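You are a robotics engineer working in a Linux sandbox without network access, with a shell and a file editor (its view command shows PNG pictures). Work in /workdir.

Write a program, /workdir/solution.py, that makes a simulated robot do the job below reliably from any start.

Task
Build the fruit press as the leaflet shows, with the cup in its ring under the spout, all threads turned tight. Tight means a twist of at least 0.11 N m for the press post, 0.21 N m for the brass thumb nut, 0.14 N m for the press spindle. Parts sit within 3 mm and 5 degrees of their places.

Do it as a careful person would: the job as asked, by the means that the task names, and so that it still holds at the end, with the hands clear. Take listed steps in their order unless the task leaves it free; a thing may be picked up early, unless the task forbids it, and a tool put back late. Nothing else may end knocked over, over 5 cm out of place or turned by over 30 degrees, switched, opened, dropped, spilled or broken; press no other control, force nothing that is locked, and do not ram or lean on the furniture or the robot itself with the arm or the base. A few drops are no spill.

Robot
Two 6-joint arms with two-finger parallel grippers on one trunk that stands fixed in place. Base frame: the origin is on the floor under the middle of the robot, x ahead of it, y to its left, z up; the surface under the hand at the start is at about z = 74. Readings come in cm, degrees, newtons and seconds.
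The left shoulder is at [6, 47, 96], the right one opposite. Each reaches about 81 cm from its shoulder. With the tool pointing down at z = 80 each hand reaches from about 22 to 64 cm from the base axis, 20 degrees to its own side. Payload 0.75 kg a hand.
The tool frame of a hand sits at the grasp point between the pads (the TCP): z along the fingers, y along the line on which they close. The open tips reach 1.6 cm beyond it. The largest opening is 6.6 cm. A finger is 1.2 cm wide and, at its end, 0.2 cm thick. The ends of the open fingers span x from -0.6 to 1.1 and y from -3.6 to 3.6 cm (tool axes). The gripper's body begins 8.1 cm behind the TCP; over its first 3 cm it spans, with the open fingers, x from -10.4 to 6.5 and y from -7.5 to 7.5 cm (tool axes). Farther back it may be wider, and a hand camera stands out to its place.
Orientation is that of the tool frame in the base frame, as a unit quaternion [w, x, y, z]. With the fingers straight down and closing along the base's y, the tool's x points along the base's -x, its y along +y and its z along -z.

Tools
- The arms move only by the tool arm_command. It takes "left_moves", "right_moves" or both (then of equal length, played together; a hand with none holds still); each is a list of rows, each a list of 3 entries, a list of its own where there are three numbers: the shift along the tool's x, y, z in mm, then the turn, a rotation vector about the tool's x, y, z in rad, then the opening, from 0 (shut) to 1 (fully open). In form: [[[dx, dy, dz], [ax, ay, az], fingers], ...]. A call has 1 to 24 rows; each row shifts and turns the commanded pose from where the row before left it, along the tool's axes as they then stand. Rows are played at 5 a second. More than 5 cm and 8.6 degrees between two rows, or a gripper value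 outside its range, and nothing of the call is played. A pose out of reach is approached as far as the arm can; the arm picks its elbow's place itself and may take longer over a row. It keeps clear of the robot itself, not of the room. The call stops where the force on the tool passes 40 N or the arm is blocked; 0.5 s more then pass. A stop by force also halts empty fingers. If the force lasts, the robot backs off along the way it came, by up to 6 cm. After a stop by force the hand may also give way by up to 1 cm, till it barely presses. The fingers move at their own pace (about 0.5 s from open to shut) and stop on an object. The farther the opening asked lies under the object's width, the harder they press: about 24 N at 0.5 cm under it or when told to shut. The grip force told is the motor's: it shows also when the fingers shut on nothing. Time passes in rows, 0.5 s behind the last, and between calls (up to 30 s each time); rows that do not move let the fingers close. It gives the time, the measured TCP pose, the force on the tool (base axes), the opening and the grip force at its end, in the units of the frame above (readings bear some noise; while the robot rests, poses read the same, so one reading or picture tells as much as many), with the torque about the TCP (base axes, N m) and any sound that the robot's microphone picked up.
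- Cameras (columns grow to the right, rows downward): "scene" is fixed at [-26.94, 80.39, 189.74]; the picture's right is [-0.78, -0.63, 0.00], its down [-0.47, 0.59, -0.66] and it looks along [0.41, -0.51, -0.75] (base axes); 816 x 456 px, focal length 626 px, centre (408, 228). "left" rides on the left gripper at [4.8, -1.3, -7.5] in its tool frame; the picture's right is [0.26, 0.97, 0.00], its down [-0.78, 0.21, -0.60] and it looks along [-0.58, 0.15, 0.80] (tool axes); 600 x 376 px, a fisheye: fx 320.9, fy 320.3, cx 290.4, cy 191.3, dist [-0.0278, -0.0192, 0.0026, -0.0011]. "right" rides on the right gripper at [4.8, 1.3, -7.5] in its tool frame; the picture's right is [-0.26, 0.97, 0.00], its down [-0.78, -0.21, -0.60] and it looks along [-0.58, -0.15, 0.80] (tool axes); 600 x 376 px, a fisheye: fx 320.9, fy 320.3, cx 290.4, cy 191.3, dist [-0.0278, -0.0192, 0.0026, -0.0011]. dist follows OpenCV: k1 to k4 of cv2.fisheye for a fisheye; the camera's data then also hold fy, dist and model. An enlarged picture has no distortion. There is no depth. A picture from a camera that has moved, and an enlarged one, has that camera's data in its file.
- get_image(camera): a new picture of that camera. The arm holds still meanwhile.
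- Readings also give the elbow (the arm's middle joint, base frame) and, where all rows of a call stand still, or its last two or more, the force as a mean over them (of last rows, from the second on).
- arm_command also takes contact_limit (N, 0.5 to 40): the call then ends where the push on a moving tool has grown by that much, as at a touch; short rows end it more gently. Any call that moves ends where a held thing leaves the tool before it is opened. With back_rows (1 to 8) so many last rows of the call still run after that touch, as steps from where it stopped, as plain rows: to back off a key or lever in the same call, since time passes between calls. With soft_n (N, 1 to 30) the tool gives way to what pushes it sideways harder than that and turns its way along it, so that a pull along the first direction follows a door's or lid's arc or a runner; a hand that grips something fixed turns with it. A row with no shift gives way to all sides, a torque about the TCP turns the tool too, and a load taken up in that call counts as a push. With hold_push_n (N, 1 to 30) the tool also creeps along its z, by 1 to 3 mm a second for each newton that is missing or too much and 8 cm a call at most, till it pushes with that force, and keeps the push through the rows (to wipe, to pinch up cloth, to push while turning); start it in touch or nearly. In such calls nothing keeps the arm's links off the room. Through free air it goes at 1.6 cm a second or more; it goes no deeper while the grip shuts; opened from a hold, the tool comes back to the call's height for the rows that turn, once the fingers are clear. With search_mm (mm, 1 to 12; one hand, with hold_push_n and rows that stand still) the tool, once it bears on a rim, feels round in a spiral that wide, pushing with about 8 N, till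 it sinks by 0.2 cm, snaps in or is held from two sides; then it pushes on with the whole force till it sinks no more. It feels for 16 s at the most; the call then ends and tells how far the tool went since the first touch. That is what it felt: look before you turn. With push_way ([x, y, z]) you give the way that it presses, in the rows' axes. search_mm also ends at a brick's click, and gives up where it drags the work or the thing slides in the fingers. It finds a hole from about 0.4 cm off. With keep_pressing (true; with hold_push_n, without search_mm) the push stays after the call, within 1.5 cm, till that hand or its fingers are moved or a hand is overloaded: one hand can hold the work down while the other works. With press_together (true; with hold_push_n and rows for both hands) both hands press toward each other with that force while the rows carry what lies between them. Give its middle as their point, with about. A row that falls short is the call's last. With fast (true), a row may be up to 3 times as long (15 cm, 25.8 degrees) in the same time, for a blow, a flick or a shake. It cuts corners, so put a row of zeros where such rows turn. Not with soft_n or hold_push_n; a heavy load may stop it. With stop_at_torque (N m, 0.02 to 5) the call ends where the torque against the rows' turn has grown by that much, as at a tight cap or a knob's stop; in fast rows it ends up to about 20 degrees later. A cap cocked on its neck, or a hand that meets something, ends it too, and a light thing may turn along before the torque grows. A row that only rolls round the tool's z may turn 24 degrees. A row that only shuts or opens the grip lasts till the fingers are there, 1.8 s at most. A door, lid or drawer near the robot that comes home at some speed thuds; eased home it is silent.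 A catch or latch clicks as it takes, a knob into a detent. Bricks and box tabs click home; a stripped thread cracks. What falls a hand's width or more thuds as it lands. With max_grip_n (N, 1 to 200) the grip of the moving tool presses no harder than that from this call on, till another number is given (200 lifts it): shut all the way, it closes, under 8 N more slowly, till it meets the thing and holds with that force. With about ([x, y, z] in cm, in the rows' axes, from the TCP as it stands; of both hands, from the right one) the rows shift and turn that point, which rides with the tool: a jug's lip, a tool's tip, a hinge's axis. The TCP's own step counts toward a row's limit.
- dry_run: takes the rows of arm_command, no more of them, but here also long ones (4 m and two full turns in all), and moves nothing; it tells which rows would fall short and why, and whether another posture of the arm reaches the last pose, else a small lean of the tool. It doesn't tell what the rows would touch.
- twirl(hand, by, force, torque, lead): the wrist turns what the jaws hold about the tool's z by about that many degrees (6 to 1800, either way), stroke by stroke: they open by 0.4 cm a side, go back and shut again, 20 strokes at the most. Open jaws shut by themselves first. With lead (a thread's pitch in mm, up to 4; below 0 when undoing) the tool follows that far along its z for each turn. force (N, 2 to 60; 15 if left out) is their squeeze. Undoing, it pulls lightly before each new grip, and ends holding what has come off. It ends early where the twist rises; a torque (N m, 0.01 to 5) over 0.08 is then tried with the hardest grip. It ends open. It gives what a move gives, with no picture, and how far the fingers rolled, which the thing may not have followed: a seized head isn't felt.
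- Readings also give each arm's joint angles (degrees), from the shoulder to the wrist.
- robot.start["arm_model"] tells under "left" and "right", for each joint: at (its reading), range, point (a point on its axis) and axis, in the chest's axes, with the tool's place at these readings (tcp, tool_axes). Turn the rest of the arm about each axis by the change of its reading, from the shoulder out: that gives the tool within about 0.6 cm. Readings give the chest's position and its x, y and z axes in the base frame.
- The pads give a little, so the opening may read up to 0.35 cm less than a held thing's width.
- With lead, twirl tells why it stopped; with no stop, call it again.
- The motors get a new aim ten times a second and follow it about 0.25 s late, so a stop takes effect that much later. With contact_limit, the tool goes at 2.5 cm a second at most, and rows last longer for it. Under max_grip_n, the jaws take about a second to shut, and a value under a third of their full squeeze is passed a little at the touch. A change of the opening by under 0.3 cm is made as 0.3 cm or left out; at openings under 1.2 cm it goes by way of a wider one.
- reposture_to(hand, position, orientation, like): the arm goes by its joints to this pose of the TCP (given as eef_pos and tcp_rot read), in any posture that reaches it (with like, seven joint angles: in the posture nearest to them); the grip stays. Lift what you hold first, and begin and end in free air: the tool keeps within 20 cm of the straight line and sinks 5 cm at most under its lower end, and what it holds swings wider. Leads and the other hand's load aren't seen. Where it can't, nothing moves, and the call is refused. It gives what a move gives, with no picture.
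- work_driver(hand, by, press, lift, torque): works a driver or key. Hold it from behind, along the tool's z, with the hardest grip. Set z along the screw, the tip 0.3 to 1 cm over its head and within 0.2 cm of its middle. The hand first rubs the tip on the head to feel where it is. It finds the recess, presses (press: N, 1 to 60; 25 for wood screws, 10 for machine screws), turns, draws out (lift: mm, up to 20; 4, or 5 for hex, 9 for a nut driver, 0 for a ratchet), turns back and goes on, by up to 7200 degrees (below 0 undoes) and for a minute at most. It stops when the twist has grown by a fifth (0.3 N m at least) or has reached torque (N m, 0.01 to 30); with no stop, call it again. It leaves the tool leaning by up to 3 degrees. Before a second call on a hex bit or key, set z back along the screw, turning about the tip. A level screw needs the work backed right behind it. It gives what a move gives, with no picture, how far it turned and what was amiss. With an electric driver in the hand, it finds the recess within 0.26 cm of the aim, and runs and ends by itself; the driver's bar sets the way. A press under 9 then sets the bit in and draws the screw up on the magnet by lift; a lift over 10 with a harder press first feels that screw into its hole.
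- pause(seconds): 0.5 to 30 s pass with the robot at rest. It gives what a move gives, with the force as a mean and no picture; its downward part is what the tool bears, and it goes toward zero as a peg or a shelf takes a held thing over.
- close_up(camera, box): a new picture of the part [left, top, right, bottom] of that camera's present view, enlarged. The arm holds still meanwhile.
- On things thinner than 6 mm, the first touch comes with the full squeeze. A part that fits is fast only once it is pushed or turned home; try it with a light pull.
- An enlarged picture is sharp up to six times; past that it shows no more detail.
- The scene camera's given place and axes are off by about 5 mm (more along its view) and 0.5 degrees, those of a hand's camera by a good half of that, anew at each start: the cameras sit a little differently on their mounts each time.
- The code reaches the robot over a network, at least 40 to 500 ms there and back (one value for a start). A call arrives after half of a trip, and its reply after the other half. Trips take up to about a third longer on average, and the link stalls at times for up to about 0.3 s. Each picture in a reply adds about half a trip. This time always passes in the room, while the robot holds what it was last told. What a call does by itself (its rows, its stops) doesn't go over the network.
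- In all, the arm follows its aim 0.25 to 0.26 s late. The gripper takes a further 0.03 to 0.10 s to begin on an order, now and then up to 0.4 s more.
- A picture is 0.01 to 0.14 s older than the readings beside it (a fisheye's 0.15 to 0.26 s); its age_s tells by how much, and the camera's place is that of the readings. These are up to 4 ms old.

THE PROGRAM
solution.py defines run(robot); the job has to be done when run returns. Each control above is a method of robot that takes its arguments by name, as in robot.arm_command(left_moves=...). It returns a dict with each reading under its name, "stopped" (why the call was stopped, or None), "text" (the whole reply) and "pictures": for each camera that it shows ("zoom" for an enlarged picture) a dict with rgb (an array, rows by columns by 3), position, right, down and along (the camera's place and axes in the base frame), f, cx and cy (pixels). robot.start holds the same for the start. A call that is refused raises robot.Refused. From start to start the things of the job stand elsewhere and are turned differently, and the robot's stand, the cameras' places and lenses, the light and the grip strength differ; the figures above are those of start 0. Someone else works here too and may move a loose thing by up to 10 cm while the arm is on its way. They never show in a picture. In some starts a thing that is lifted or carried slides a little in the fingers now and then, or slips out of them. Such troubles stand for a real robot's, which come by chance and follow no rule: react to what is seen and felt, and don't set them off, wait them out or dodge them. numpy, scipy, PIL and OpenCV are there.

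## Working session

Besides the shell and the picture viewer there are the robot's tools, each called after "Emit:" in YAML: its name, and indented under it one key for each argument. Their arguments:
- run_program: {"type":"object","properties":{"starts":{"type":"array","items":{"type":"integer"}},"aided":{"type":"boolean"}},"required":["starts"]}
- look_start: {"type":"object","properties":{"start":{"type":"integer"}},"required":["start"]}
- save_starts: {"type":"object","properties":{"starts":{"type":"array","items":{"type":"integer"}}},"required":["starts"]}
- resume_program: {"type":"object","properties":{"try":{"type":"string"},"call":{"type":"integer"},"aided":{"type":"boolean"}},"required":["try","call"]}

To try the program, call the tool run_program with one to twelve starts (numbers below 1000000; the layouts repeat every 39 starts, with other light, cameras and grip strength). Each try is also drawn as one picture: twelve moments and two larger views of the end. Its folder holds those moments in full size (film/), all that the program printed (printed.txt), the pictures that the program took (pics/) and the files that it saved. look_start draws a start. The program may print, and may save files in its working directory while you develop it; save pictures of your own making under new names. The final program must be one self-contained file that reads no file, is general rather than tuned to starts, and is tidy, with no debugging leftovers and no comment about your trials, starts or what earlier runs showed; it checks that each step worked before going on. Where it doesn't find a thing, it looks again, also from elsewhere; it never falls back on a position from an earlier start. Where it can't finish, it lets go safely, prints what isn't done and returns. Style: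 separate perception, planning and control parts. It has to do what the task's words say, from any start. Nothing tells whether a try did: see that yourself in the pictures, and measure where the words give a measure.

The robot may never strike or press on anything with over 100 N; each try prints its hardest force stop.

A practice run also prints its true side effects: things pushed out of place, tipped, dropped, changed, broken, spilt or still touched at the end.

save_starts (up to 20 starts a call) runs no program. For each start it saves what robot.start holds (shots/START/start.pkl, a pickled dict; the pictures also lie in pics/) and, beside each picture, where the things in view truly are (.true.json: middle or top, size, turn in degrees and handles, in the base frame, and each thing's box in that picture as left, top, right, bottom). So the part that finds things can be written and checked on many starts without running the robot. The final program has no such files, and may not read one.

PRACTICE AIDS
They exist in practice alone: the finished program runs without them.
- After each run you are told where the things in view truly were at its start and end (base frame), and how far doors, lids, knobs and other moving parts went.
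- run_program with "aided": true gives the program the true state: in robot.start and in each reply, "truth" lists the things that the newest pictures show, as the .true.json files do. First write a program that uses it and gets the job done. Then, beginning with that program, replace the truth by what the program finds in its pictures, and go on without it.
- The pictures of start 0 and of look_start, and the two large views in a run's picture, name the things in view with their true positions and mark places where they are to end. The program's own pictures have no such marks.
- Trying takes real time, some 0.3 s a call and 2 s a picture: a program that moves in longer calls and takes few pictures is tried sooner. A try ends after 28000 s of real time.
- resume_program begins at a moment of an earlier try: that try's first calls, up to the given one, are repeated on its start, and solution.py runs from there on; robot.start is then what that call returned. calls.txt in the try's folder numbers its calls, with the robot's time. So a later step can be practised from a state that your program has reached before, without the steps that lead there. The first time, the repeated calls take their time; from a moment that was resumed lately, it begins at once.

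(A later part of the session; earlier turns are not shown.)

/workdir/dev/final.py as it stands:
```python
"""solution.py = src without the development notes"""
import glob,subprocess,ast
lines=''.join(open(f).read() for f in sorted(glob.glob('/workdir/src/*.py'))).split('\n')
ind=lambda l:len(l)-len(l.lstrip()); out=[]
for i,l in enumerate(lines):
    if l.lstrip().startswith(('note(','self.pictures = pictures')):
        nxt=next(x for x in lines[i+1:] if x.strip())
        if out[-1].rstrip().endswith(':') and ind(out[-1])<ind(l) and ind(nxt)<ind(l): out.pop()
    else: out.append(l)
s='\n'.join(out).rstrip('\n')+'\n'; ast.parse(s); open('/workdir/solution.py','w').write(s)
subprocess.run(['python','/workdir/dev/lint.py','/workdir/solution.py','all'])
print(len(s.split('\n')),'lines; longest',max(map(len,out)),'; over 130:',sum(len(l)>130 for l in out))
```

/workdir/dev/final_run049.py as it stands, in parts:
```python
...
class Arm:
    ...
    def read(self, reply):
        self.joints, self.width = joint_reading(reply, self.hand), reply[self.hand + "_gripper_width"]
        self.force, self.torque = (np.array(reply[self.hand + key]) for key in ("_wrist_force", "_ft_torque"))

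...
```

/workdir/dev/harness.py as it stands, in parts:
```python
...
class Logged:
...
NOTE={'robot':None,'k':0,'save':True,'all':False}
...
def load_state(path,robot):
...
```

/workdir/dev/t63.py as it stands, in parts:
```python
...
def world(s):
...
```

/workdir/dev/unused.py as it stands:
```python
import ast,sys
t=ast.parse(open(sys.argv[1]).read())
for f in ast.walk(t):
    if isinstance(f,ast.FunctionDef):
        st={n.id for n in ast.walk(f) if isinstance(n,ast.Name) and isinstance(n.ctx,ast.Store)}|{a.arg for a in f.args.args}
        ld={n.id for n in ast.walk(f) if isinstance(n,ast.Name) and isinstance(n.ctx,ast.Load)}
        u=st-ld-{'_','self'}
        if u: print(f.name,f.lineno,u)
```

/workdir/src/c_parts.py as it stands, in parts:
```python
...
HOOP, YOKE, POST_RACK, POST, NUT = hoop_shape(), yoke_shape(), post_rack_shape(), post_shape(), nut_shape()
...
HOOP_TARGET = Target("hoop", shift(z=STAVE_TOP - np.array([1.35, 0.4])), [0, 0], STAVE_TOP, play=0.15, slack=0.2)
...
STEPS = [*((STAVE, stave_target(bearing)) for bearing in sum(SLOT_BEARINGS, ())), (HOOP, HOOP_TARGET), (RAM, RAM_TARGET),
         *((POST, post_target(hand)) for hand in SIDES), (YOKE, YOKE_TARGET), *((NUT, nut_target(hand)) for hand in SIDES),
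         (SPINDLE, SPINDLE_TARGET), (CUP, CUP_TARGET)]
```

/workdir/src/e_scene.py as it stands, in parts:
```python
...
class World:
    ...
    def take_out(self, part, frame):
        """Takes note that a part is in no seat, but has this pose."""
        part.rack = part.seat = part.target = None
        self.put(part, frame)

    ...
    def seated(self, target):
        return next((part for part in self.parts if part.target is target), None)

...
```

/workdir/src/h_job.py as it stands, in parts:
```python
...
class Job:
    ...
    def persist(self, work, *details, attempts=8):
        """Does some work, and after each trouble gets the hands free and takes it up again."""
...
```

```bash
cd /workdir; cat dev/e33.py; cat dev/use.sh; sed -n 330,470p src/h_job.py; ls runs/050_start336/state; sed -n 580,640p src/h_job.py
```

```text
VARIANT=open('/workdir/dev/variant.txt').read().split()
def rocking_lift(self, arm, way):
    start, foot = arm.tool, pose(arm.load_pose[:3, 3])
    for sway in (0, 2, 4, 6):
        rocks = [foot @ turn("z", b) @ turn("x", sway) @ turn("z", -b) @ inv(foot) for b in range(0, 360, 45)] if sway else []
        for k,rock in enumerate([np.eye(4), *rocks, np.eye(4)][:None if sway else 1]):
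            post=arm._postures((pose(way) @ rock @ start)[None])
            arm._play(np.linspace(arm._command,arm._commands(post)[0],3 if k or sway else 6)[1:])
            print(sway,k,(arm.tool-start)[:3,3],arm.force, to_twist(inv(start)@arm.tool)[3:]*57)
        if (arm.tool - start)[2, 3] > way[2] - 1.2:
            return True
    return False
def soft_lift(self, arm, way):
    start=arm.tool
    for k in range(3):
        arm.line(pose(way) @ start, 0.3, free=False, soft_n=1)
        print(k,(arm.tool-start)[:3,3],arm.force, to_twist(inv(start)@arm.tool)[3:]*57)
        arm.get_in_step()
        if (arm.tool - start)[2, 3] > way[2] - 1.2:
            return True
    return False
def run(robot):
    NOTE['robot']=robot=Logged(robot,int(VARIANT[1].split('_')[0]))
    job=load_state('/workdir/runs/046_start245/state/'+VARIANT[1]+'.pkl',robot)
    Job.lift=globals()[VARIANT[0]]
    job.free_hands()
    job.pick_up(job.world.supply(POST),STEPS[12][1])
    print('lifted')
#!/bin/bash
# dev solution.py = src + harness + given experiment files
cd /workdir; cat src/*.py dev/harness.py "$@" > solution.py; echo "np.set_printoptions(suppress=True,linewidth=200,precision=2)" >> solution.py; python dev/lint.py solution.py
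        off = inv(self.world.press @ seat) @ arm.load_pose
        note("on stud", off=to_twist(off)[:3], lean=lean_of(off))
        return norm(off[:2, 3]) > 0.2 or off[2, 3] > 0.2 or lean_of(off) > 5

    def put_in(self, arm, target, seat):
        """Feeds a load into its seat. Tells whether it went in; if not, it is drawn out again or was not tried."""
        press, corners, floor = self.world.press, arm.load.shape.corners, seat[2, 3]

        def tool_at(height):
            return press @ shift(z=height - floor) @ seat @ inv(arm.in_tool)

        def height():
            return (inv(press) @ arm.load_pose)[2, 3]

        lead = seat @ standing(0, 0, -0.3, -np.linspace(0, target.lead_in, 10)[1:])
        if target.lead_in:
            postures = arm.chain.joints_for(press @ lead @ inv(arm.in_tool))
            if joint_room(postures).min() < 2.5:
                return False
            self.make_room(arm, postures)
        if height() > target.mouth + 2:
            arm.line(tool_at(target.mouth + 1.1), 0.3)
        above = 0.3 if target.thread else 0.05
        foot = moved(arm.in_tool, corners[corners[:, 2] < 0.5])
        arm.approach(tool_at(target.mouth + above), 0.8 * UP, foot, target.play, loose=UP, sunk=above + 0.35)
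        lag, entered = np.clip(height() - target.mouth - above, 0, 0.8), max(target.mouth - 0.3, (target.mouth + floor) / 2)
        for goal in (target.mouth - 0.75, floor - 0.25, floor - 0.7):
            if goal < target.mouth - 0.7:
                arm.line(tool_at(goal - lag) @ arm.bias, 0.22, free=False)
                note("pushed", goal=goal - floor, lag=lag, at=to_twist(inv(press @ seat) @ arm.load_pose) * [1, 1, 1, 57, 57, 57], force=arm.force)
                if height() > entered or height() < floor + 0.15:
                    break
        if not target.seats[0][2, 3] - 0.35 < height() < min(floor + 0.3, entered) or (target.on_stud and self.askew(arm, seat)):
            arm.line(tool_at(target.mouth + target.hover[2]), 0.25, free=False)
            return False
        if target.lead_in:
            arm.venture(press @ shift(z=-lag) @ lead @ inv(arm.in_tool) @ arm.bias, 0.35, free=False)
            note("led in", at=to_twist(inv(press @ seat) @ arm.load_pose) * [1, 1, 1, 57, 57, 57], force=arm.force, torque=arm.torque)
        arm.relax()
        return True

    def slide_in(self, arm, target, seat):
        """Sets a load down short of its seat and slides it there. Tells whether it got there; if not, it is drawn back."""
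        press = self.world.press
        goal, back = press @ shift(z=-0.1) @ seat @ inv(arm.in_tool), press[:3, :3] @ (target.hover * [1, 1, 0])
        arm.line(pose(back) @ goal, 0.25, free=False)
        arm.line(pose(back / 3) @ goal, 0.25, free=False)
        off = arm.approach(goal, back / 3, [arm.in_tool[:3, 3]], target.play, loose=UP)
        note("slid", at=to_twist(inv(self.world.press @ seat) @ arm.load_pose) * [1, 1, 1, 57, 57, 57], force=arm.force)
        if off > 0.2:
            arm.line(pose(back) @ goal, 0.25, free=False)
        return off <= 0.2

    def inspect(self, arm, part, doubt):
        """Measures a part that this hand has let go of in the press, and checks that it sits in its place."""
        world, target = self.world, part.target
        for attempt in range(2):
            self.attend(arm, arm.joints, part.pose, part.shape, [self.other(arm).eye] * attempt)
            pictures = self.look_at_seat(part, part.pose)
            seen = self.eyes.measure(part, pictures, world.press @ part.seat, [doubt, 9 * doubt])
            if seen is not None:
                note("placed", part.name, off=to_twist(inv(world.press @ part.seat) @ seen) * [1, 1, 1, 57, 57, 57], at=(inv(world.press) @ seen)[:3, 3], yaw=yaw_of(inv(world.press) @ seen))
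            if seen is not None and (attempt or target.holds(part.shape, inv(world.press) @ seen)):
                world.settle(part, seen, target)
                if not part.target:
                    raise Stuck(f"the {part.name} does not sit in its place")
                return
        raise self.lost(part, "it is not seen in its place")

    def fit_part(self, shape, target):
        """Brings a part of some shape into its seat."""
        world, eyes = self.world, []
        for attempt in range(8):
            arm = self.holder or self.pick_up(world.supply(shape), target)
            part, seat = arm.load, self.choose_seat(arm, target)
            if seat is None or len(eyes) == 4:
                costs = putting_costs(self.other(arm).chain, world.obstacles(), shape, shape.grips, target.within(world.press))
                if len(eyes) == 4 or not self.hand_over(arm, costs.min((1, 2))):
                    self.set_down(arm, target)
                eyes = []
            elif self.aim(arm, target, seat, eyes[attempt % 2:]) and (self.slide_in if target.slides else self.put_in)(arm, target, seat):
                yaw = yaw_of(inv(world.press) @ arm.load_pose)
                world.build_in(part, standing(*seat[:3, 3], yaw) if target.thread else target.home, target)
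                self.let_go(arm)
                self.inspect(arm, part, ON_BOARD if target.slides else IN_SEAT)
                if norm((part.seat - seat)[:2, 3]) < target.slack or attempt > 3:
                    return
                world.take_out(part, part.pose)
                eyes = []
            else:
                eyes.append(self.other(arm).eye)
        raise Stuck(f"the {target.name} does not go in")

    def stroke(self, arm, sweep, part, degrees, steps=1, **options):
        """Grips a part, turns it by up to some degrees, and swings back open.

        Gives the turn, and the greatest twist at the ends of the steps in which it was made."""
        thread, bearings = part.target.thread, sweep.bearings[:1 + round(degrees / 5)]
        frames = self.world.press @ part.seat @ shift(z=thread.pitch * (bearings - bearings[0]) / 360)
        tools, twists = sweep.tools(frames, bearings), []
        arm.open_to(0)
        if not -0.45 < arm.width - thread.hold.width < 0.25:
            raise self.lost(part, "the fingers that were to turn it missed it")
        for piece in np.array_split(tools[1:], min(steps, len(tools) - 1)):
            through = arm.trace(piece, 1.3 if degrees > SHORT_STROKE else 0.7, free=False, **options)
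            twists.append(arm.torque[2])
            if not through:
                break
        reached = gap_between(tools, arm.tool)[1].argmin()
        note("stroke", turned=bearings[0] - bearings[reached], width=arm.width, twist=np.array(twists), off=to_twist(inv(tools[reached]) @ arm.tool)[:3], true=tr(self.robot, 'press post' if thread is POST_THREAD else 'brass thumb nut'))
        arm.opening = opening_for(thread.hold.width, SWEEP_GAP)
        if not through or steps > 1:
            arm.open_to(arm.opening)
        if not through:
            arm.get_in_step()
        arm.trace(sweep.tools(frames[reached], bearings[reached::-1]), 1.3)
        return bearings[0] - bearings[reached], max(twists)

    def screw_home(self, part, target):
        """Turns a post or a nut, which sits on its thread, down till it is tight.

        Long strokes take it most of the way. In short ones the fingers, which hold more than the twist that is asked
        for, slip on it without being thrown off. The last stroke goes in steps, to read the twist. The more often a
        part has been turned, the less it counts that it still seems a little high."""
        thread, world, home = target.thread, self.world, target.home
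        ends = [world.press @ target.seats[0], world.press @ home]
        sweeps = [plan_sweep(arm.chain, world.obstacles([part]), ends, thread.hold) for arm in self.arms.values()]
        if not any(sweeps):
            raise Stuck(f"no hand can turn the {target.name}")
        sweep = max(sweep for sweep in sweeps if sweep)
        arm = self.arms[sweep.hand]
        note("sweep", sweep.hand, tilt=sweep.tilt, span=np.ptp(sweep.bearings))

        def seat_with(left):
            return home @ shift(z=thread.pitch * left / 360)

        for attempt in range(4):
            left = np.clip(360 * (part.seat[2, 3] - home[2, 3]) / thread.pitch, 0, 360 * thread.turns)
            long_strokes = attempt < 2 and left > 450
            self.make_room(arm, arm.chain.joints_for(sweep.tools(ends[0], sweep.bearings)))
            arm.opening = opening_for(thread.hold.width, SWEEP_GAP)
1152_spindle.pkl
1174_cup.pkl
118_s18.pkl
138_s-18.pkl
159_s-54.pkl
182_s-90.pkl
200_s-126.pkl
222_s-162.pkl
243_s162.pkl
261_s126.pkl
281_s90.pkl
314_hoop.pkl
319_stuckram.pkl
349_ram.pkl
454_leftpost.pkl
608_rightpost.pkl
648_yoke.pkl
70_survey.pkl
810_leftnut.pkl
93_s54.pkl
960_rightnut.pkl

    def free_hands(self):
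        """After some trouble, takes the push off both arms and draws empty hands back from what they are at."""
        for arm in self.arms.values():
            if not arm.in_step:
                arm.get_in_step()
            if not arm.load and (not arm.opening or self.space(arm).clearance(arm.joints[None])[0] < 1):
                arm.relax()
                self.let_go(arm)

    def persist(self, work, *details, attempts=8):
        """Does some work, and after each trouble gets the hands free and takes it up again."""
        for attempt in range(attempts):
            try:
                if attempt:
                    self.free_hands()
                return work(*details)
            except (Stuck, self.robot.Refused) as trouble:
                if isinstance(trouble, Slipped):
                    self.world.lose(trouble.part, trouble.frame)
                if attempt == attempts - 1:
                    raise Stuck(trouble) from trouble
                print(f"Again: {trouble}.")
                note("trouble", trouble)

    def stand_clear(self):
        """Sets down whatever a hand still holds and takes both hands away from the press."""
        for arm in self.arms.values():
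            if arm.load:
                self.set_down(arm)
        for arm in self.arms.values():
            self.park(arm)


def run(robot):
    job, steps = Job(robot), list(STEPS)
    try:
        job.persist(job.wake, attempts=2)
        job.persist(job.survey, attempts=3)
        job.persist(job.fetch_early, job.world.spindle, SPINDLE_TARGET)
        job.persist(job.fetch_early, job.world.cup, CUP_TARGET)
        while steps:
            job.persist(job.install, *steps[0])
            steps.pop(0)
    except Stuck as trouble:
        print(f"Not done, since {trouble}: {', '.join(target.name for _, target in steps)}.")
    try:
        job.persist(job.stand_clear, attempts=3)
    except Stuck as trouble:
        print(f"The hands are not clear of the work, since {trouble}.")
```

```bash
cd /workdir; grep -n -i -E "hoop" runs/050_start336/printed.txt | head -40; grep -n -A12 "def take_out" src/*.py; cat dev/e30.py
```

```text
1:survey 167; s54 49; s18 45; s-18 42; s-54 51; s-90 47; s-126 34; s-162 44; s162 47; s126 35; s90 44; hoop 77; 
src/e_scene.py:72:    def take_out(self, part, frame):
src/e_scene.py-73-        """Takes note that a part is in no seat, but has this pose."""
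src/e_scene.py-74-        part.rack = part.seat = part.target = None
src/e_scene.py-75-        self.put(part, frame)
src/e_scene.py-76-
src/e_scene.py-77-    def settle(self, part, frame, target):
src/e_scene.py-78-        """Takes note of where a part is seen, in its place or not."""
src/e_scene.py-79-        self.take_out(part, frame)
src/e_scene.py-80-        if target.holds(part.shape, inv(self.press) @ frame):
src/e_scene.py-81-            self.build_in(part, inv(self.press) @ frame, target)
src/e_scene.py-82-
src/e_scene.py-83-    def lose(self, part, frame):
src/e_scene.py-84-        part.last_seen, part.fallen = frame, part.taken_at is not None
import traceback
def tr(robot,name):
    if 'truth' not in robot.last: return None
    o=[o for o in true_things(robot.last) if o['name']==name]
    return (o[0]['centre'],o[0]['yaw'],o[0]['tilt']) if o else None
_run,_install,_survey=run,Job.install,Job.survey
def _timed(f,name):
    def g(job,*a):
        t=job.robot.t; n=name(*a)
        try: f(job,*a)
        except Exception as e:
            print('\n FAIL',n,job.robot.n,end=' '); save_state(job,'stuck'+n)
            if not isinstance(e,(Stuck,job.robot.Refused)): print(traceback.format_exc()[-1100:])
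            raise
        print(n,'%d'%(job.robot.t-t),end='; '); save_state(job,n); note('DONE',n)
    return g
Job.install=_timed(_install,lambda s,t:t.name.replace('stave at ','s').replace(' degrees','').replace(' ',''))
Job.survey=_timed(_survey,lambda:'survey')
def run(robot):
    NOTE['robot']=robot=Logged(robot); t0=time.process_time()
    _run(robot); print('\ncalls',robot.n,'cpu %d'%(time.process_time()-t0))
```

```bash
cd /workdir; export OMP_NUM_THREADS=1 OPENBLAS_NUM_THREADS=1; cat dev/harness.py | head -70; grep -n -i "hoop" runs/050_start336/*.txt runs/050_start336/*.log 2>/dev/null | head -20; ls runs/050_start336; grep -n -A32 "def install" src/h_job.py; grep -n -A22 "def holds" src/c_parts.py
```

```text
"""dev: logging proxy. exec'd after the src modules."""
import pickle,time,os,glob,json
class Logged:
    def __init__(s,robot,base=0):
        s.__dict__.update(_r=robot,calls=[],start=robot.start,Refused=robot.Refused,base=base,t=robot.start.get('t',0),last=robot.start)
    def __getattr__(s,name):
        if name.startswith('_'): raise AttributeError(name)
        f=getattr(s._r,name)
        def call(**kw):
            r=f(**kw); e={k:v for k,v in r.items() if k!='pictures'}
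            e['pictures']={c:{**p,'rgb':cv2.imencode('.png',p['rgb'],[cv2.IMWRITE_PNG_COMPRESSION,1])[1]} for c,p in (r.get('pictures') or {}).items()}
            s.calls.append(name); s.t=r.get('t',s.t); s.last=r
            with open('calls.pkl','ab') as o: pickle.dump((name,kw,e),o)
            if r.get('stopped'): print(' STOP',s.n,r['stopped'].split('): ')[-1].replace('the force on the tool passed its limit at','F').replace('the ','')[:22],end='; ')
            if r.get('heard'): print(' HEARD',s.n,r['heard'],end='; ')
            return r
        return call
    @property
    def n(s): return s.base+len(s.calls)
def read_calls(folder):
    out=[]
    with open(folder+'/calls.pkl','rb') as f:
        while True:
            try: out.append(pickle.load(f))
            except EOFError: return out
def unpack(e): return {**e,'pictures':{c:{**p,'rgb':cv2.imdecode(p['rgb'],1)} for c,p in e['pictures'].items()}}
NOTE={'robot':None,'k':0,'save':True,'all':False}
def note(*words,show=None,quiet=False,**values):
    r=NOTE['robot']; f=lambda v:('%.2f'%v if isinstance(v,float) else str(v.round(2) if isinstance(v,np.ndarray) else v))
    line=f"[{r.n if r else ''}] "+' '.join(map(str,words))+' '+' '.join(k+'='+f(v) for k,v in values.items())
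    if show is not None and NOTE['save']:
        NOTE['k']+=1; os.makedirs('show',exist_ok=True); pic=show[0]; im=pic.rgb.copy()
        for shape,frame in zip(show[1::2],show[2::2]):
            P=shape.outline(moved(inv(frame),pic.camera[:3,3]))[0]; P=P[pic.shows(frame,P,shape.solids)]
            for u in pic.pixels(moved(inv(pic.camera)@frame,P)): cv2.circle(im,tuple(np.round(u*16).astype(int).tolist()),14,(0,255,255),-1,cv2.LINE_AA,4)
        cv2.drawContours(im,cv2.findContours(pic.covered,cv2.RETR_EXTERNAL,cv2.CHAIN_APPROX_SIMPLE)[0],-1,(255,0,255),1)
        cv2.imwrite('show/%04d_%s.jpg'%(r.n if r else NOTE['k'],'_'.join(map(str,words)).replace(' ','')),im[...,::-1],[cv2.IMWRITE_JPEG_QUALITY,88])
    if NOTE['save']:
        with open('notes.txt','a') as o: o.write(line+'\n')
    if NOTE['all']: print(line)
def save_state(job,name):
    r=job.robot
    class P(pickle.Pickler):
        def persistent_id(s,o):
            if o is r: return 'robot'
            if isinstance(o,Zoom): return 'zoom'
            for k,v in globals().items():
                if isinstance(v,Shape) and v is o: return k
            if isinstance(o,Target):
                for k,(_,t) in enumerate(STEPS):
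                    if t is o: return k
        def reducer_override(s,o):
            if type(o).__name__ in ('Job','Arm','World','Eyes','Part','Calibration','Chain'): return (dict,(),None,None,iter({**o.__dict__,'__cls':type(o).__name__}.items()))
            if isinstance(o,Picture) and o is not job.eyes.scene: return (type(None),())
            if isinstance(o,Picture): return (dict,(),None,None,iter({'__cls':'Picture',**{k:getattr(o,k) for k in ('stated','focal','centre','size')}}.items()))
            if isinstance(o,tuple) and hasattr(o,'_fields'): return (dict,([('__nt',type(o).__name__),('v',list(o))],))
            return NotImplemented
    os.makedirs('state',exist_ok=True)
    with open(f'state/{r.n}_{name}.pkl','wb') as f: P(f).dump(job)
def load_state(path,robot):
    class U(pickle.Unpickler):
        def persistent_load(s,k): return STEPS[k][1] if isinstance(k,int) else robot if k=='robot' else Zoom(pickle.load(open('/workdir/shots/0/start.pkl','rb'))['pictures']['left']) if k=='zoom' else globals()[k]
    memo={}
    def fix(o):
        if id(o) in memo: return memo[id(o)]
        if isinstance(o,dict) and '__cls' in o:
            n=memo[id(o)]=object.__new__(globals()[o['__cls']]); n.__dict__.update({k:fix(v) for k,v in o.items() if k!='__cls'}); o['__cls']=='Eyes' and (n.__dict__.setdefault('bench_tints',dict.fromkeys([*SIDES,'scene'],np.zeros((0,2)))),n.__dict__.setdefault('tints',dict.fromkeys([*SIDES,'scene'],np.zeros(2)))); o['__cls']=='Part' and n.__dict__.setdefault('failures',dict.fromkeys(SIDES,0)); return n
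        if isinstance(o,dict) and '__nt' in o: return globals()[o['__nt']](*map(fix,o['v']))
        if isinstance(o,dict): n=memo[id(o)]={}; n.update({k:fix(v) for k,v in o.items()}); return n
        if isinstance(o,list): n=memo[id(o)]=[]; n.extend(map(fix,o)); return n
runs/050_start336/notes.txt:20:[70] search hoop supports=[0.72]
runs/050_start336/notes.txt:266:[281] pick hoop right cost=3.40 gap=0.55 width=1.53 at=[1.99 6.   1.54] tilt=14.93
runs/050_start336/notes.txt:267:[283] locate hoop support=0.67 colour=1 seen=154 err=[ 0.04  0.11  0.06 -0.13 -0.27 -0.12]
runs/050_start336/notes.txt:269:[286] closed hoop width=1.51 wanted=1.53 error=[ 0.08  0.07  0.09  0.03 -0.03 -0.01] grip=33.00
runs/050_start336/notes.txt:271:[287] seat hoop cost=inf seat=0
runs/050_start336/notes.txt:272:[287] hand over hoop cost=0.35 at=[-2.02 -5.99  1.53]
runs/050_start336/notes.txt:273:[290] measure hoop right support=0.70 seen=107 err=[ 0.09 -0.07  0.06 -0.54 -0.16  0.4 ]
runs/050_start336/notes.txt:274:[293] measure hoop left support=0.53 seen=143 err=[ 0.1   0.06  0.05 -0.19 -0.32  0.31]
runs/050_start336/notes.txt:276:[296] closed hoop width=1.51 wanted=1.53 error=[ 0.05  0.09 -0.    0.05 -0.13 -0.24] grip=32.70
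runs/050_start336/notes.txt:277:[301] seat hoop cost=0.40 seat=1
runs/050_start336/notes.txt:281:[306] measure hoop left support=0.58 seen=243 err=[-0.15  0.12  0.26  1.28 -0.13  1.79]
runs/050_start336/notes.txt:282:[306] measure hoop right support=0.58 seen=243 err=[-0.15  0.12  0.26  1.28 -0.13  1.79]
runs/050_start336/notes.txt:288:[314] measure hoop left support=0.59 seen=334 err=[ 0.09 -0.22 -0.02 -0.21  0.02 -0.16]
runs/050_start336/notes.txt:289:[314] measure hoop right support=0.59 seen=334 err=[ 0.09 -0.22 -0.02 -0.21  0.02 -0.16]
runs/050_start336/notes.txt:290:[314] placed hoop off=[ 0.09 -0.22 -0.02 -0.21  0.02 -0.16] at=[ 0.09 -0.22 14.11] yaw=-0.16
runs/050_start336/notes.txt:291:[314] DONE hoop 
runs/050_start336/printed.txt:1:survey 167; s54 49; s18 45; s-18 42; s-54 51; s-90 47; s-126 34; s-162 44; s162 47; s126 35; s90 44; hoop 77; 
calls.pkl
calls.txt
cases
film
film.png
notes.txt
pics
printed.txt
show
solution.py
state
572:    def install(self, shape, target):
573-        """Does one step of the leaflet, or what is left of it."""
574-        for part in self.world.missing:
575-            self.find(part, target)
576-        if not self.world.seated(target):
577-            self.fit_part(shape, target)
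578-        if target.thread:
579-            (self.screw_home if target.on_stud else self.crank_home)(self.world.seated(target), target)
580-
581-    def free_hands(self):
582-        """After some trouble, takes the push off both arms and draws empty hands back from what they are at."""
583-        for arm in self.arms.values():
584-            if not arm.in_step:
585-                arm.get_in_step()
586-            if not arm.load and (not arm.opening or self.space(arm).clearance(arm.joints[None])[0] < 1):
587-                arm.relax()
588-                self.let_go(arm)
589-
590-    def persist(self, work, *details, attempts=8):
591-        """Does some work, and after each trouble gets the hands free and takes it up again."""
592-        for attempt in range(attempts):
593-            try:
594-                if attempt:
595-                    self.free_hands()
596-                return work(*details)
597-            except (Stuck, self.robot.Refused) as trouble:
598-                if isinstance(trouble, Slipped):
599-                    self.world.lose(trouble.part, trouble.frame)
600-                if attempt == attempts - 1:
601-                    raise Stuck(trouble) from trouble
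602-                print(f"Again: {trouble}.")
603-                note("trouble", trouble)
604-
432:    def holds(self, shape, frame):
433-        """Whether a part with this pose sits in its place, or on the thread that leads there and centres it."""
434-        offs = inv(self.seats[0]) @ frame @ shape.symmetries
435-        off = offs[gap_between(np.eye(4), offs)[1].argmin()]
436-        askew = gap_between(np.eye(4), off)[1] if shape.period and not self.thread else lean_of(off)
437-        centred = norm(off[:2, 3]) < (0.2 if self.slides else 0.5 if self.thread else 0.26)
438-        return centred and askew < 5 and (self.home - self.seats[0])[2, 3] - 0.3 < off[2, 3] < 0.25
439-
440-
441-def stave_target(bearing):
442-    seat = turn("z", bearing) @ shift(SLOT_RADIUS, 0, TRAY_FLOOR)
443-    return Target(f"stave at {bearing} degrees", [seat, shift(z=1.15) @ seat], [0, 0.5], SLOT_TOP, play=0.12)
444-
445-
446-def post_target(hand):
447-    return Target(f"{hand} post", [shift(0, SIDES[hand] * STUD_SPAN, LUG_TOP + 0.5)], [0], STUD_TOP, thread=POST_THREAD)
448-
449-
450-def nut_target(hand):
451-    seat = shift(0, SIDES[hand] * STUD_SPAN, YOKE_LEVEL + YOKE_HEIGHT + 0.8)
452-    return Target(f"{hand} nut", [seat], [0], POST_TOP, thread=NUT_THREAD)
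453-
454-
```

```bash
cd /workdir; export OMP_NUM_THREADS=1 OPENBLAS_NUM_THREADS=1; cat > dev/e34.py <<'E'
def run(robot):
    NOTE['robot']=robot=Logged(robot,314)
    job=load_state('/workdir/runs/050_start336/state/314_hoop.pkl',robot)
    hoop=job.world.seated(HOOP_TARGET)
    print('before',hoop.seat[:3,3])
    job.world.take_out(hoop,hoop.pose)
    job.persist(job.install,HOOP,HOOP_TARGET)
    print('after',job.world.seated(HOOP_TARGET).seat[:3,3],robot.n)
    job.persist(job.install,*STEPS[11])
    job.persist(job.stand_clear)
    print('end',robot.n)
E
dev/use.sh dev/e34.py; grep -n -A8 "^STEPS" src/c_parts.py
```

```text
undefined tr in stroke 2619
463:STEPS = [*((STAVE, stave_target(bearing)) for bearing in sum(SLOT_BEARINGS, ())), (HOOP, HOOP_TARGET), (RAM, RAM_TARGET),
464-         *((POST, post_target(hand)) for hand in SIDES), (YOKE, YOKE_TARGET), *((NUT, nut_target(hand)) for hand in SIDES),
465-         (SPINDLE, SPINDLE_TARGET), (CUP, CUP_TARGET)]
466-
467-
```

Emit:
resume_program:
  try: "050_start336"
  call: 314

```text
start 336: the program ran to its end; ended at 837 s after 45 calls; force stops 0; side effects: none; picture: runs/051_start336/film.png
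truly, at the start (base frame, cm): oak stave middle [54.7, 49.5, 79.7], turned -84.0 degrees; oak stave middle [55.1, 45.3, 79.7], turned -84.0 degrees; oak stave middle [55.5, 41.2, 79.7], turned -84.0 degrees; oak stave middle [55.9, 37.0, 79.7], turned -84.0 degrees; oak stave middle [56.3, 32.8, 79.7], turned -84.0 degrees; oak stave middle [60.2, 50.1, 79.7], turned -84.0 degrees; oak stave middle [60.6, 45.9, 79.7], turned -84.0 degrees; oak stave middle [61.1, 41.7, 79.7], turned -84.0 degrees; oak stave middle [61.5, 37.5, 79.7], turned -84.0 degrees; oak stave middle [61.9, 33.4, 79.7], turned -84.0 degrees; basket hoop middle [61.7, -16.0, 74.8], turned 0.0 degrees; pressing ram middle [44.4, 34.6, 79.6], turned -97.0 degrees; press yoke middle [37.7, -23.3, 75.0], turned -90.0 degrees; enamel juice cup middle [77.0, 33.4, 75.7], turned -178.0 degrees; press post middle [47.6, -10.2, 83.7], turned -88.0 degrees; brass thumb nut middle [47.7, -15.1, 77.5], turned -88.0 degrees
truly, at the end (base frame, cm): oak stave middle [50.4, 8.1, 84.6], turned 18.0 degrees; oak stave middle [59.5, 5.2, 84.6], turned 126.0 degrees; oak stave middle [61.6, 8.2, 84.6], turned 162.0 degrees; oak stave middle [52.5, 5.2, 84.6], turned -126.0 degrees; oak stave middle [59.5, 14.8, 84.6], turned -125.0 degrees; oak stave middle [56.0, 15.9, 84.6], turned -90.0 degrees; oak stave middle [52.5, 14.8, 84.6], turned -55.0 degrees; oak stave middle [50.4, 11.9, 84.6], turned 161.0 degrees; oak stave middle [56.0, 4.1, 84.6], turned -90.0 degrees; oak stave middle [61.6, 11.8, 84.6], turned -162.0 degrees; basket hoop middle [56.1, 10.1, 88.9], turned 180.0 degrees; pressing ram middle [56.2, 10.0, 85.3], turned 35.0 degrees; press yoke middle [37.7, -23.3, 75.0], turned -90.0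 degrees; enamel juice cup middle [77.0, 33.4, 75.7], turned -178.0 degrees; press post middle [47.6, -10.2, 83.7], turned -88.0 degrees; brass thumb nut middle [47.7, -15.1, 77.5], turned -88.0 degrees
before [ 0.09 -0.22 14.11]
after [ 0.08  0.09 14.11] 332
end 359
```

```bash
cd /workdir; export OMP_NUM_THREADS=1 OPENBLAS_NUM_THREADS=1; python dev/final.py; python dev/unused.py solution.py; python -c "
import time;t=time.time();ns={};exec(open('solution.py').read(),ns);print('ok',time.time()-t, 'run' in ns)"; wc solution.py; diff solution.py dev/final_run049.py; grep -n -E "note\(|open\(|pickle|truth|/workdir" solution.py | head; ls runs | sed 's/.*start//' | sort -n | uniq | tr '\n' ' '
```

```text
unused local twist in between 116
unused local half in corners_of 176
unused local frame in placed 182
unused local z in finger_section 273
unused local along in finger_section 273
unused local opening in finger_corners 280
unused local sign in finger_corners 280
unused local opening in finger_balls 285
unused local opening in hand_solids 306
unused local wider in hand_solids 306
unused local near in hand_solids 306
unused local left in hand_solids 306
unused local right in hand_solids 306
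unused local outer in hand_solids 306
unused local middle in balls_in 338
unused local height in leaning 353
unused local raised in leaning 353
unused local colour in paint 416
unused local z in paint 416
unused local cost in grip 419
unused local balls in grip 419
unused local hidden in layer 992
unused local slopes in layer 992
unused local across in layer 992
unused local rows in __init__ 1037
unused local k in genexpr 1102
unused local name in _racked 1162
unused local shape in _racked 1162
unused local rack in contents 1172
unused local without in shape_of 1175
unused local shape in supply 1209
unused local without in part_solids 1225
unused local shape in confirmed 1291
unused local doubt in confirmed 1291
unused local frame in lambda 1300
unused local vacant in likenesses 1300
unused local doubt in likenesses 1300
unused local spots in likenesses 1300
unused local area in sight_press 1394
unused local yaws in sight_press 1394
unused local pads in measure_load 1458
unused local near in search 1502
unused local weight in search 1502
unused local picture in _racked_spindle 1520
unused local tool in clearance 1551
unused local k in genexpr 1707
unused local chain in putting_costs 1725
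unused local solids in putting_costs 1725
unused local shape in putting_costs 1725
unused local tools in putting_costs 1725
unused local seat in putting_costs 1725
unused local in_the_way in meeting 1738
unused local balls in meeting 1738
unused local foreseen in plan_pick 1793
unused local space in entry 1923
unused local tools in entry 1923
unused local stations in resampled 1979
unused local marks in resampled 1979
unused local start in __init__ 2202
unused local part in look_at_seat 2491
unused local points in look_at_seat 2491
unused local ends in crank_home 2697
unused globals ['run']
unused methods []
unused attrs []
2796 lines; longest 152 ; over 130: 23
ok 0.3504765033721924 True
  2795  17724 149288 solution.py
724c724
< class Target(namedtuple("Target", "name seats costs mouth hover play thread lead_in slack", defaults=[UP, 0.1, None, 0, np.inf])):
---
> class Target(namedtuple("Target", "name seats costs mouth hover play thread lead_in", defaults=[UP, 0.1, None, 0])):
726,727c726,727
<     first meets the press, the shift from there to where it hovers, by how much it may miss the mouth, its thread,
<     how far that has to be turned before the part stays on it, and how far off centre it is worth setting anew."""
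---
>     first meets the press, the shift from there to where it hovers, by how much it may miss the mouth, its thread and
>     how far that has to be turned before the part stays on it."""
771c771
< HOOP_TARGET = Target("hoop", shift(z=STAVE_TOP - np.array([1.35, 0.4])), [0, 0], STAVE_TOP, play=0.15, slack=0.2)
---
> HOOP_TARGET = Target("hoop", shift(z=STAVE_TOP - np.array([1.35, 0.4])), [0, 0], STAVE_TOP, play=0.15)
1265,1268d1264
< # The ways in which a loose part may be propped up on something.
< PROPPED = [shift(z=lean / 25) @ turn("z", bearing) @ turn("x", lean) @ turn("z", -bearing)
<            for lean, step in ((0, 360), (18, 60), (36, 30)) for bearing in range(0, 360, step)]
< 
1443,1451c1439
<         def merit(fit):
<             return fit.support * fit.seen ** 0.25
< 
<         rough = max((fitted(pictures, guess @ slide, 0.7, 7) for slide in shape.slides), key=merit)
<         if rough.support < 0.7:
<             middle = pose(moved(guess, shape.middle))
<             tilted = sorted((fitted(pictures, middle @ tilt @ inv(middle) @ guess, 0.9, 7) for tilt in PROPPED), key=merit)[-4:]
<             propped = max((fitted(pictures, fit.pose, 0.6, 7) for fit in tilted), key=merit)
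<             rough = propped if merit(propped) > 1.12 * merit(rough) else rough
---
>         rough = max((fitted(pictures, guess @ slide, 0.7, 7) for slide in shape.slides), key=lambda fit: fit.support * fit.seen ** 0.25)
2587,2590c2575
<                 if norm((part.seat - seat)[:2, 3]) < target.slack or attempt > 3:
<                     return
<                 world.take_out(part, part.pose)
<                 eyes = []
---
>                 return
2757c2742
<     def persist(self, work, *details, attempts=8):
---
>     def persist(self, work, *details, attempts=6):
0 1 2 3 4 5 6 7 8 9 10 11 12 13 14 15 16 17 18 19 20 21 22 23 25 26 27 29 30 31 32 34 35 36 37 38 44 50 53 55 56 58 61 63 67 69 73 77 78 79 80 81 86 88 91 98 101 104 107 111 123 127 132 134 136 139 141 143 146 150 152 153 156 161 162 166 167 168 173 175 178 180 182 192 200 204 206 209 211 221 223 225 226 229 230 233 243 245 247 248 249 252 261 263 264 266 267 271 273 274 276 279 281 284 290 292 295 297 298 309 314 316 318 319 322 323 324 332 333 335 336 350 
```

```bash
cd /workdir; cp solution.py dev/final_run052.py; rm -rf dev/src_run052; cp -r src dev/src_run052
```

```text
(no output)
```

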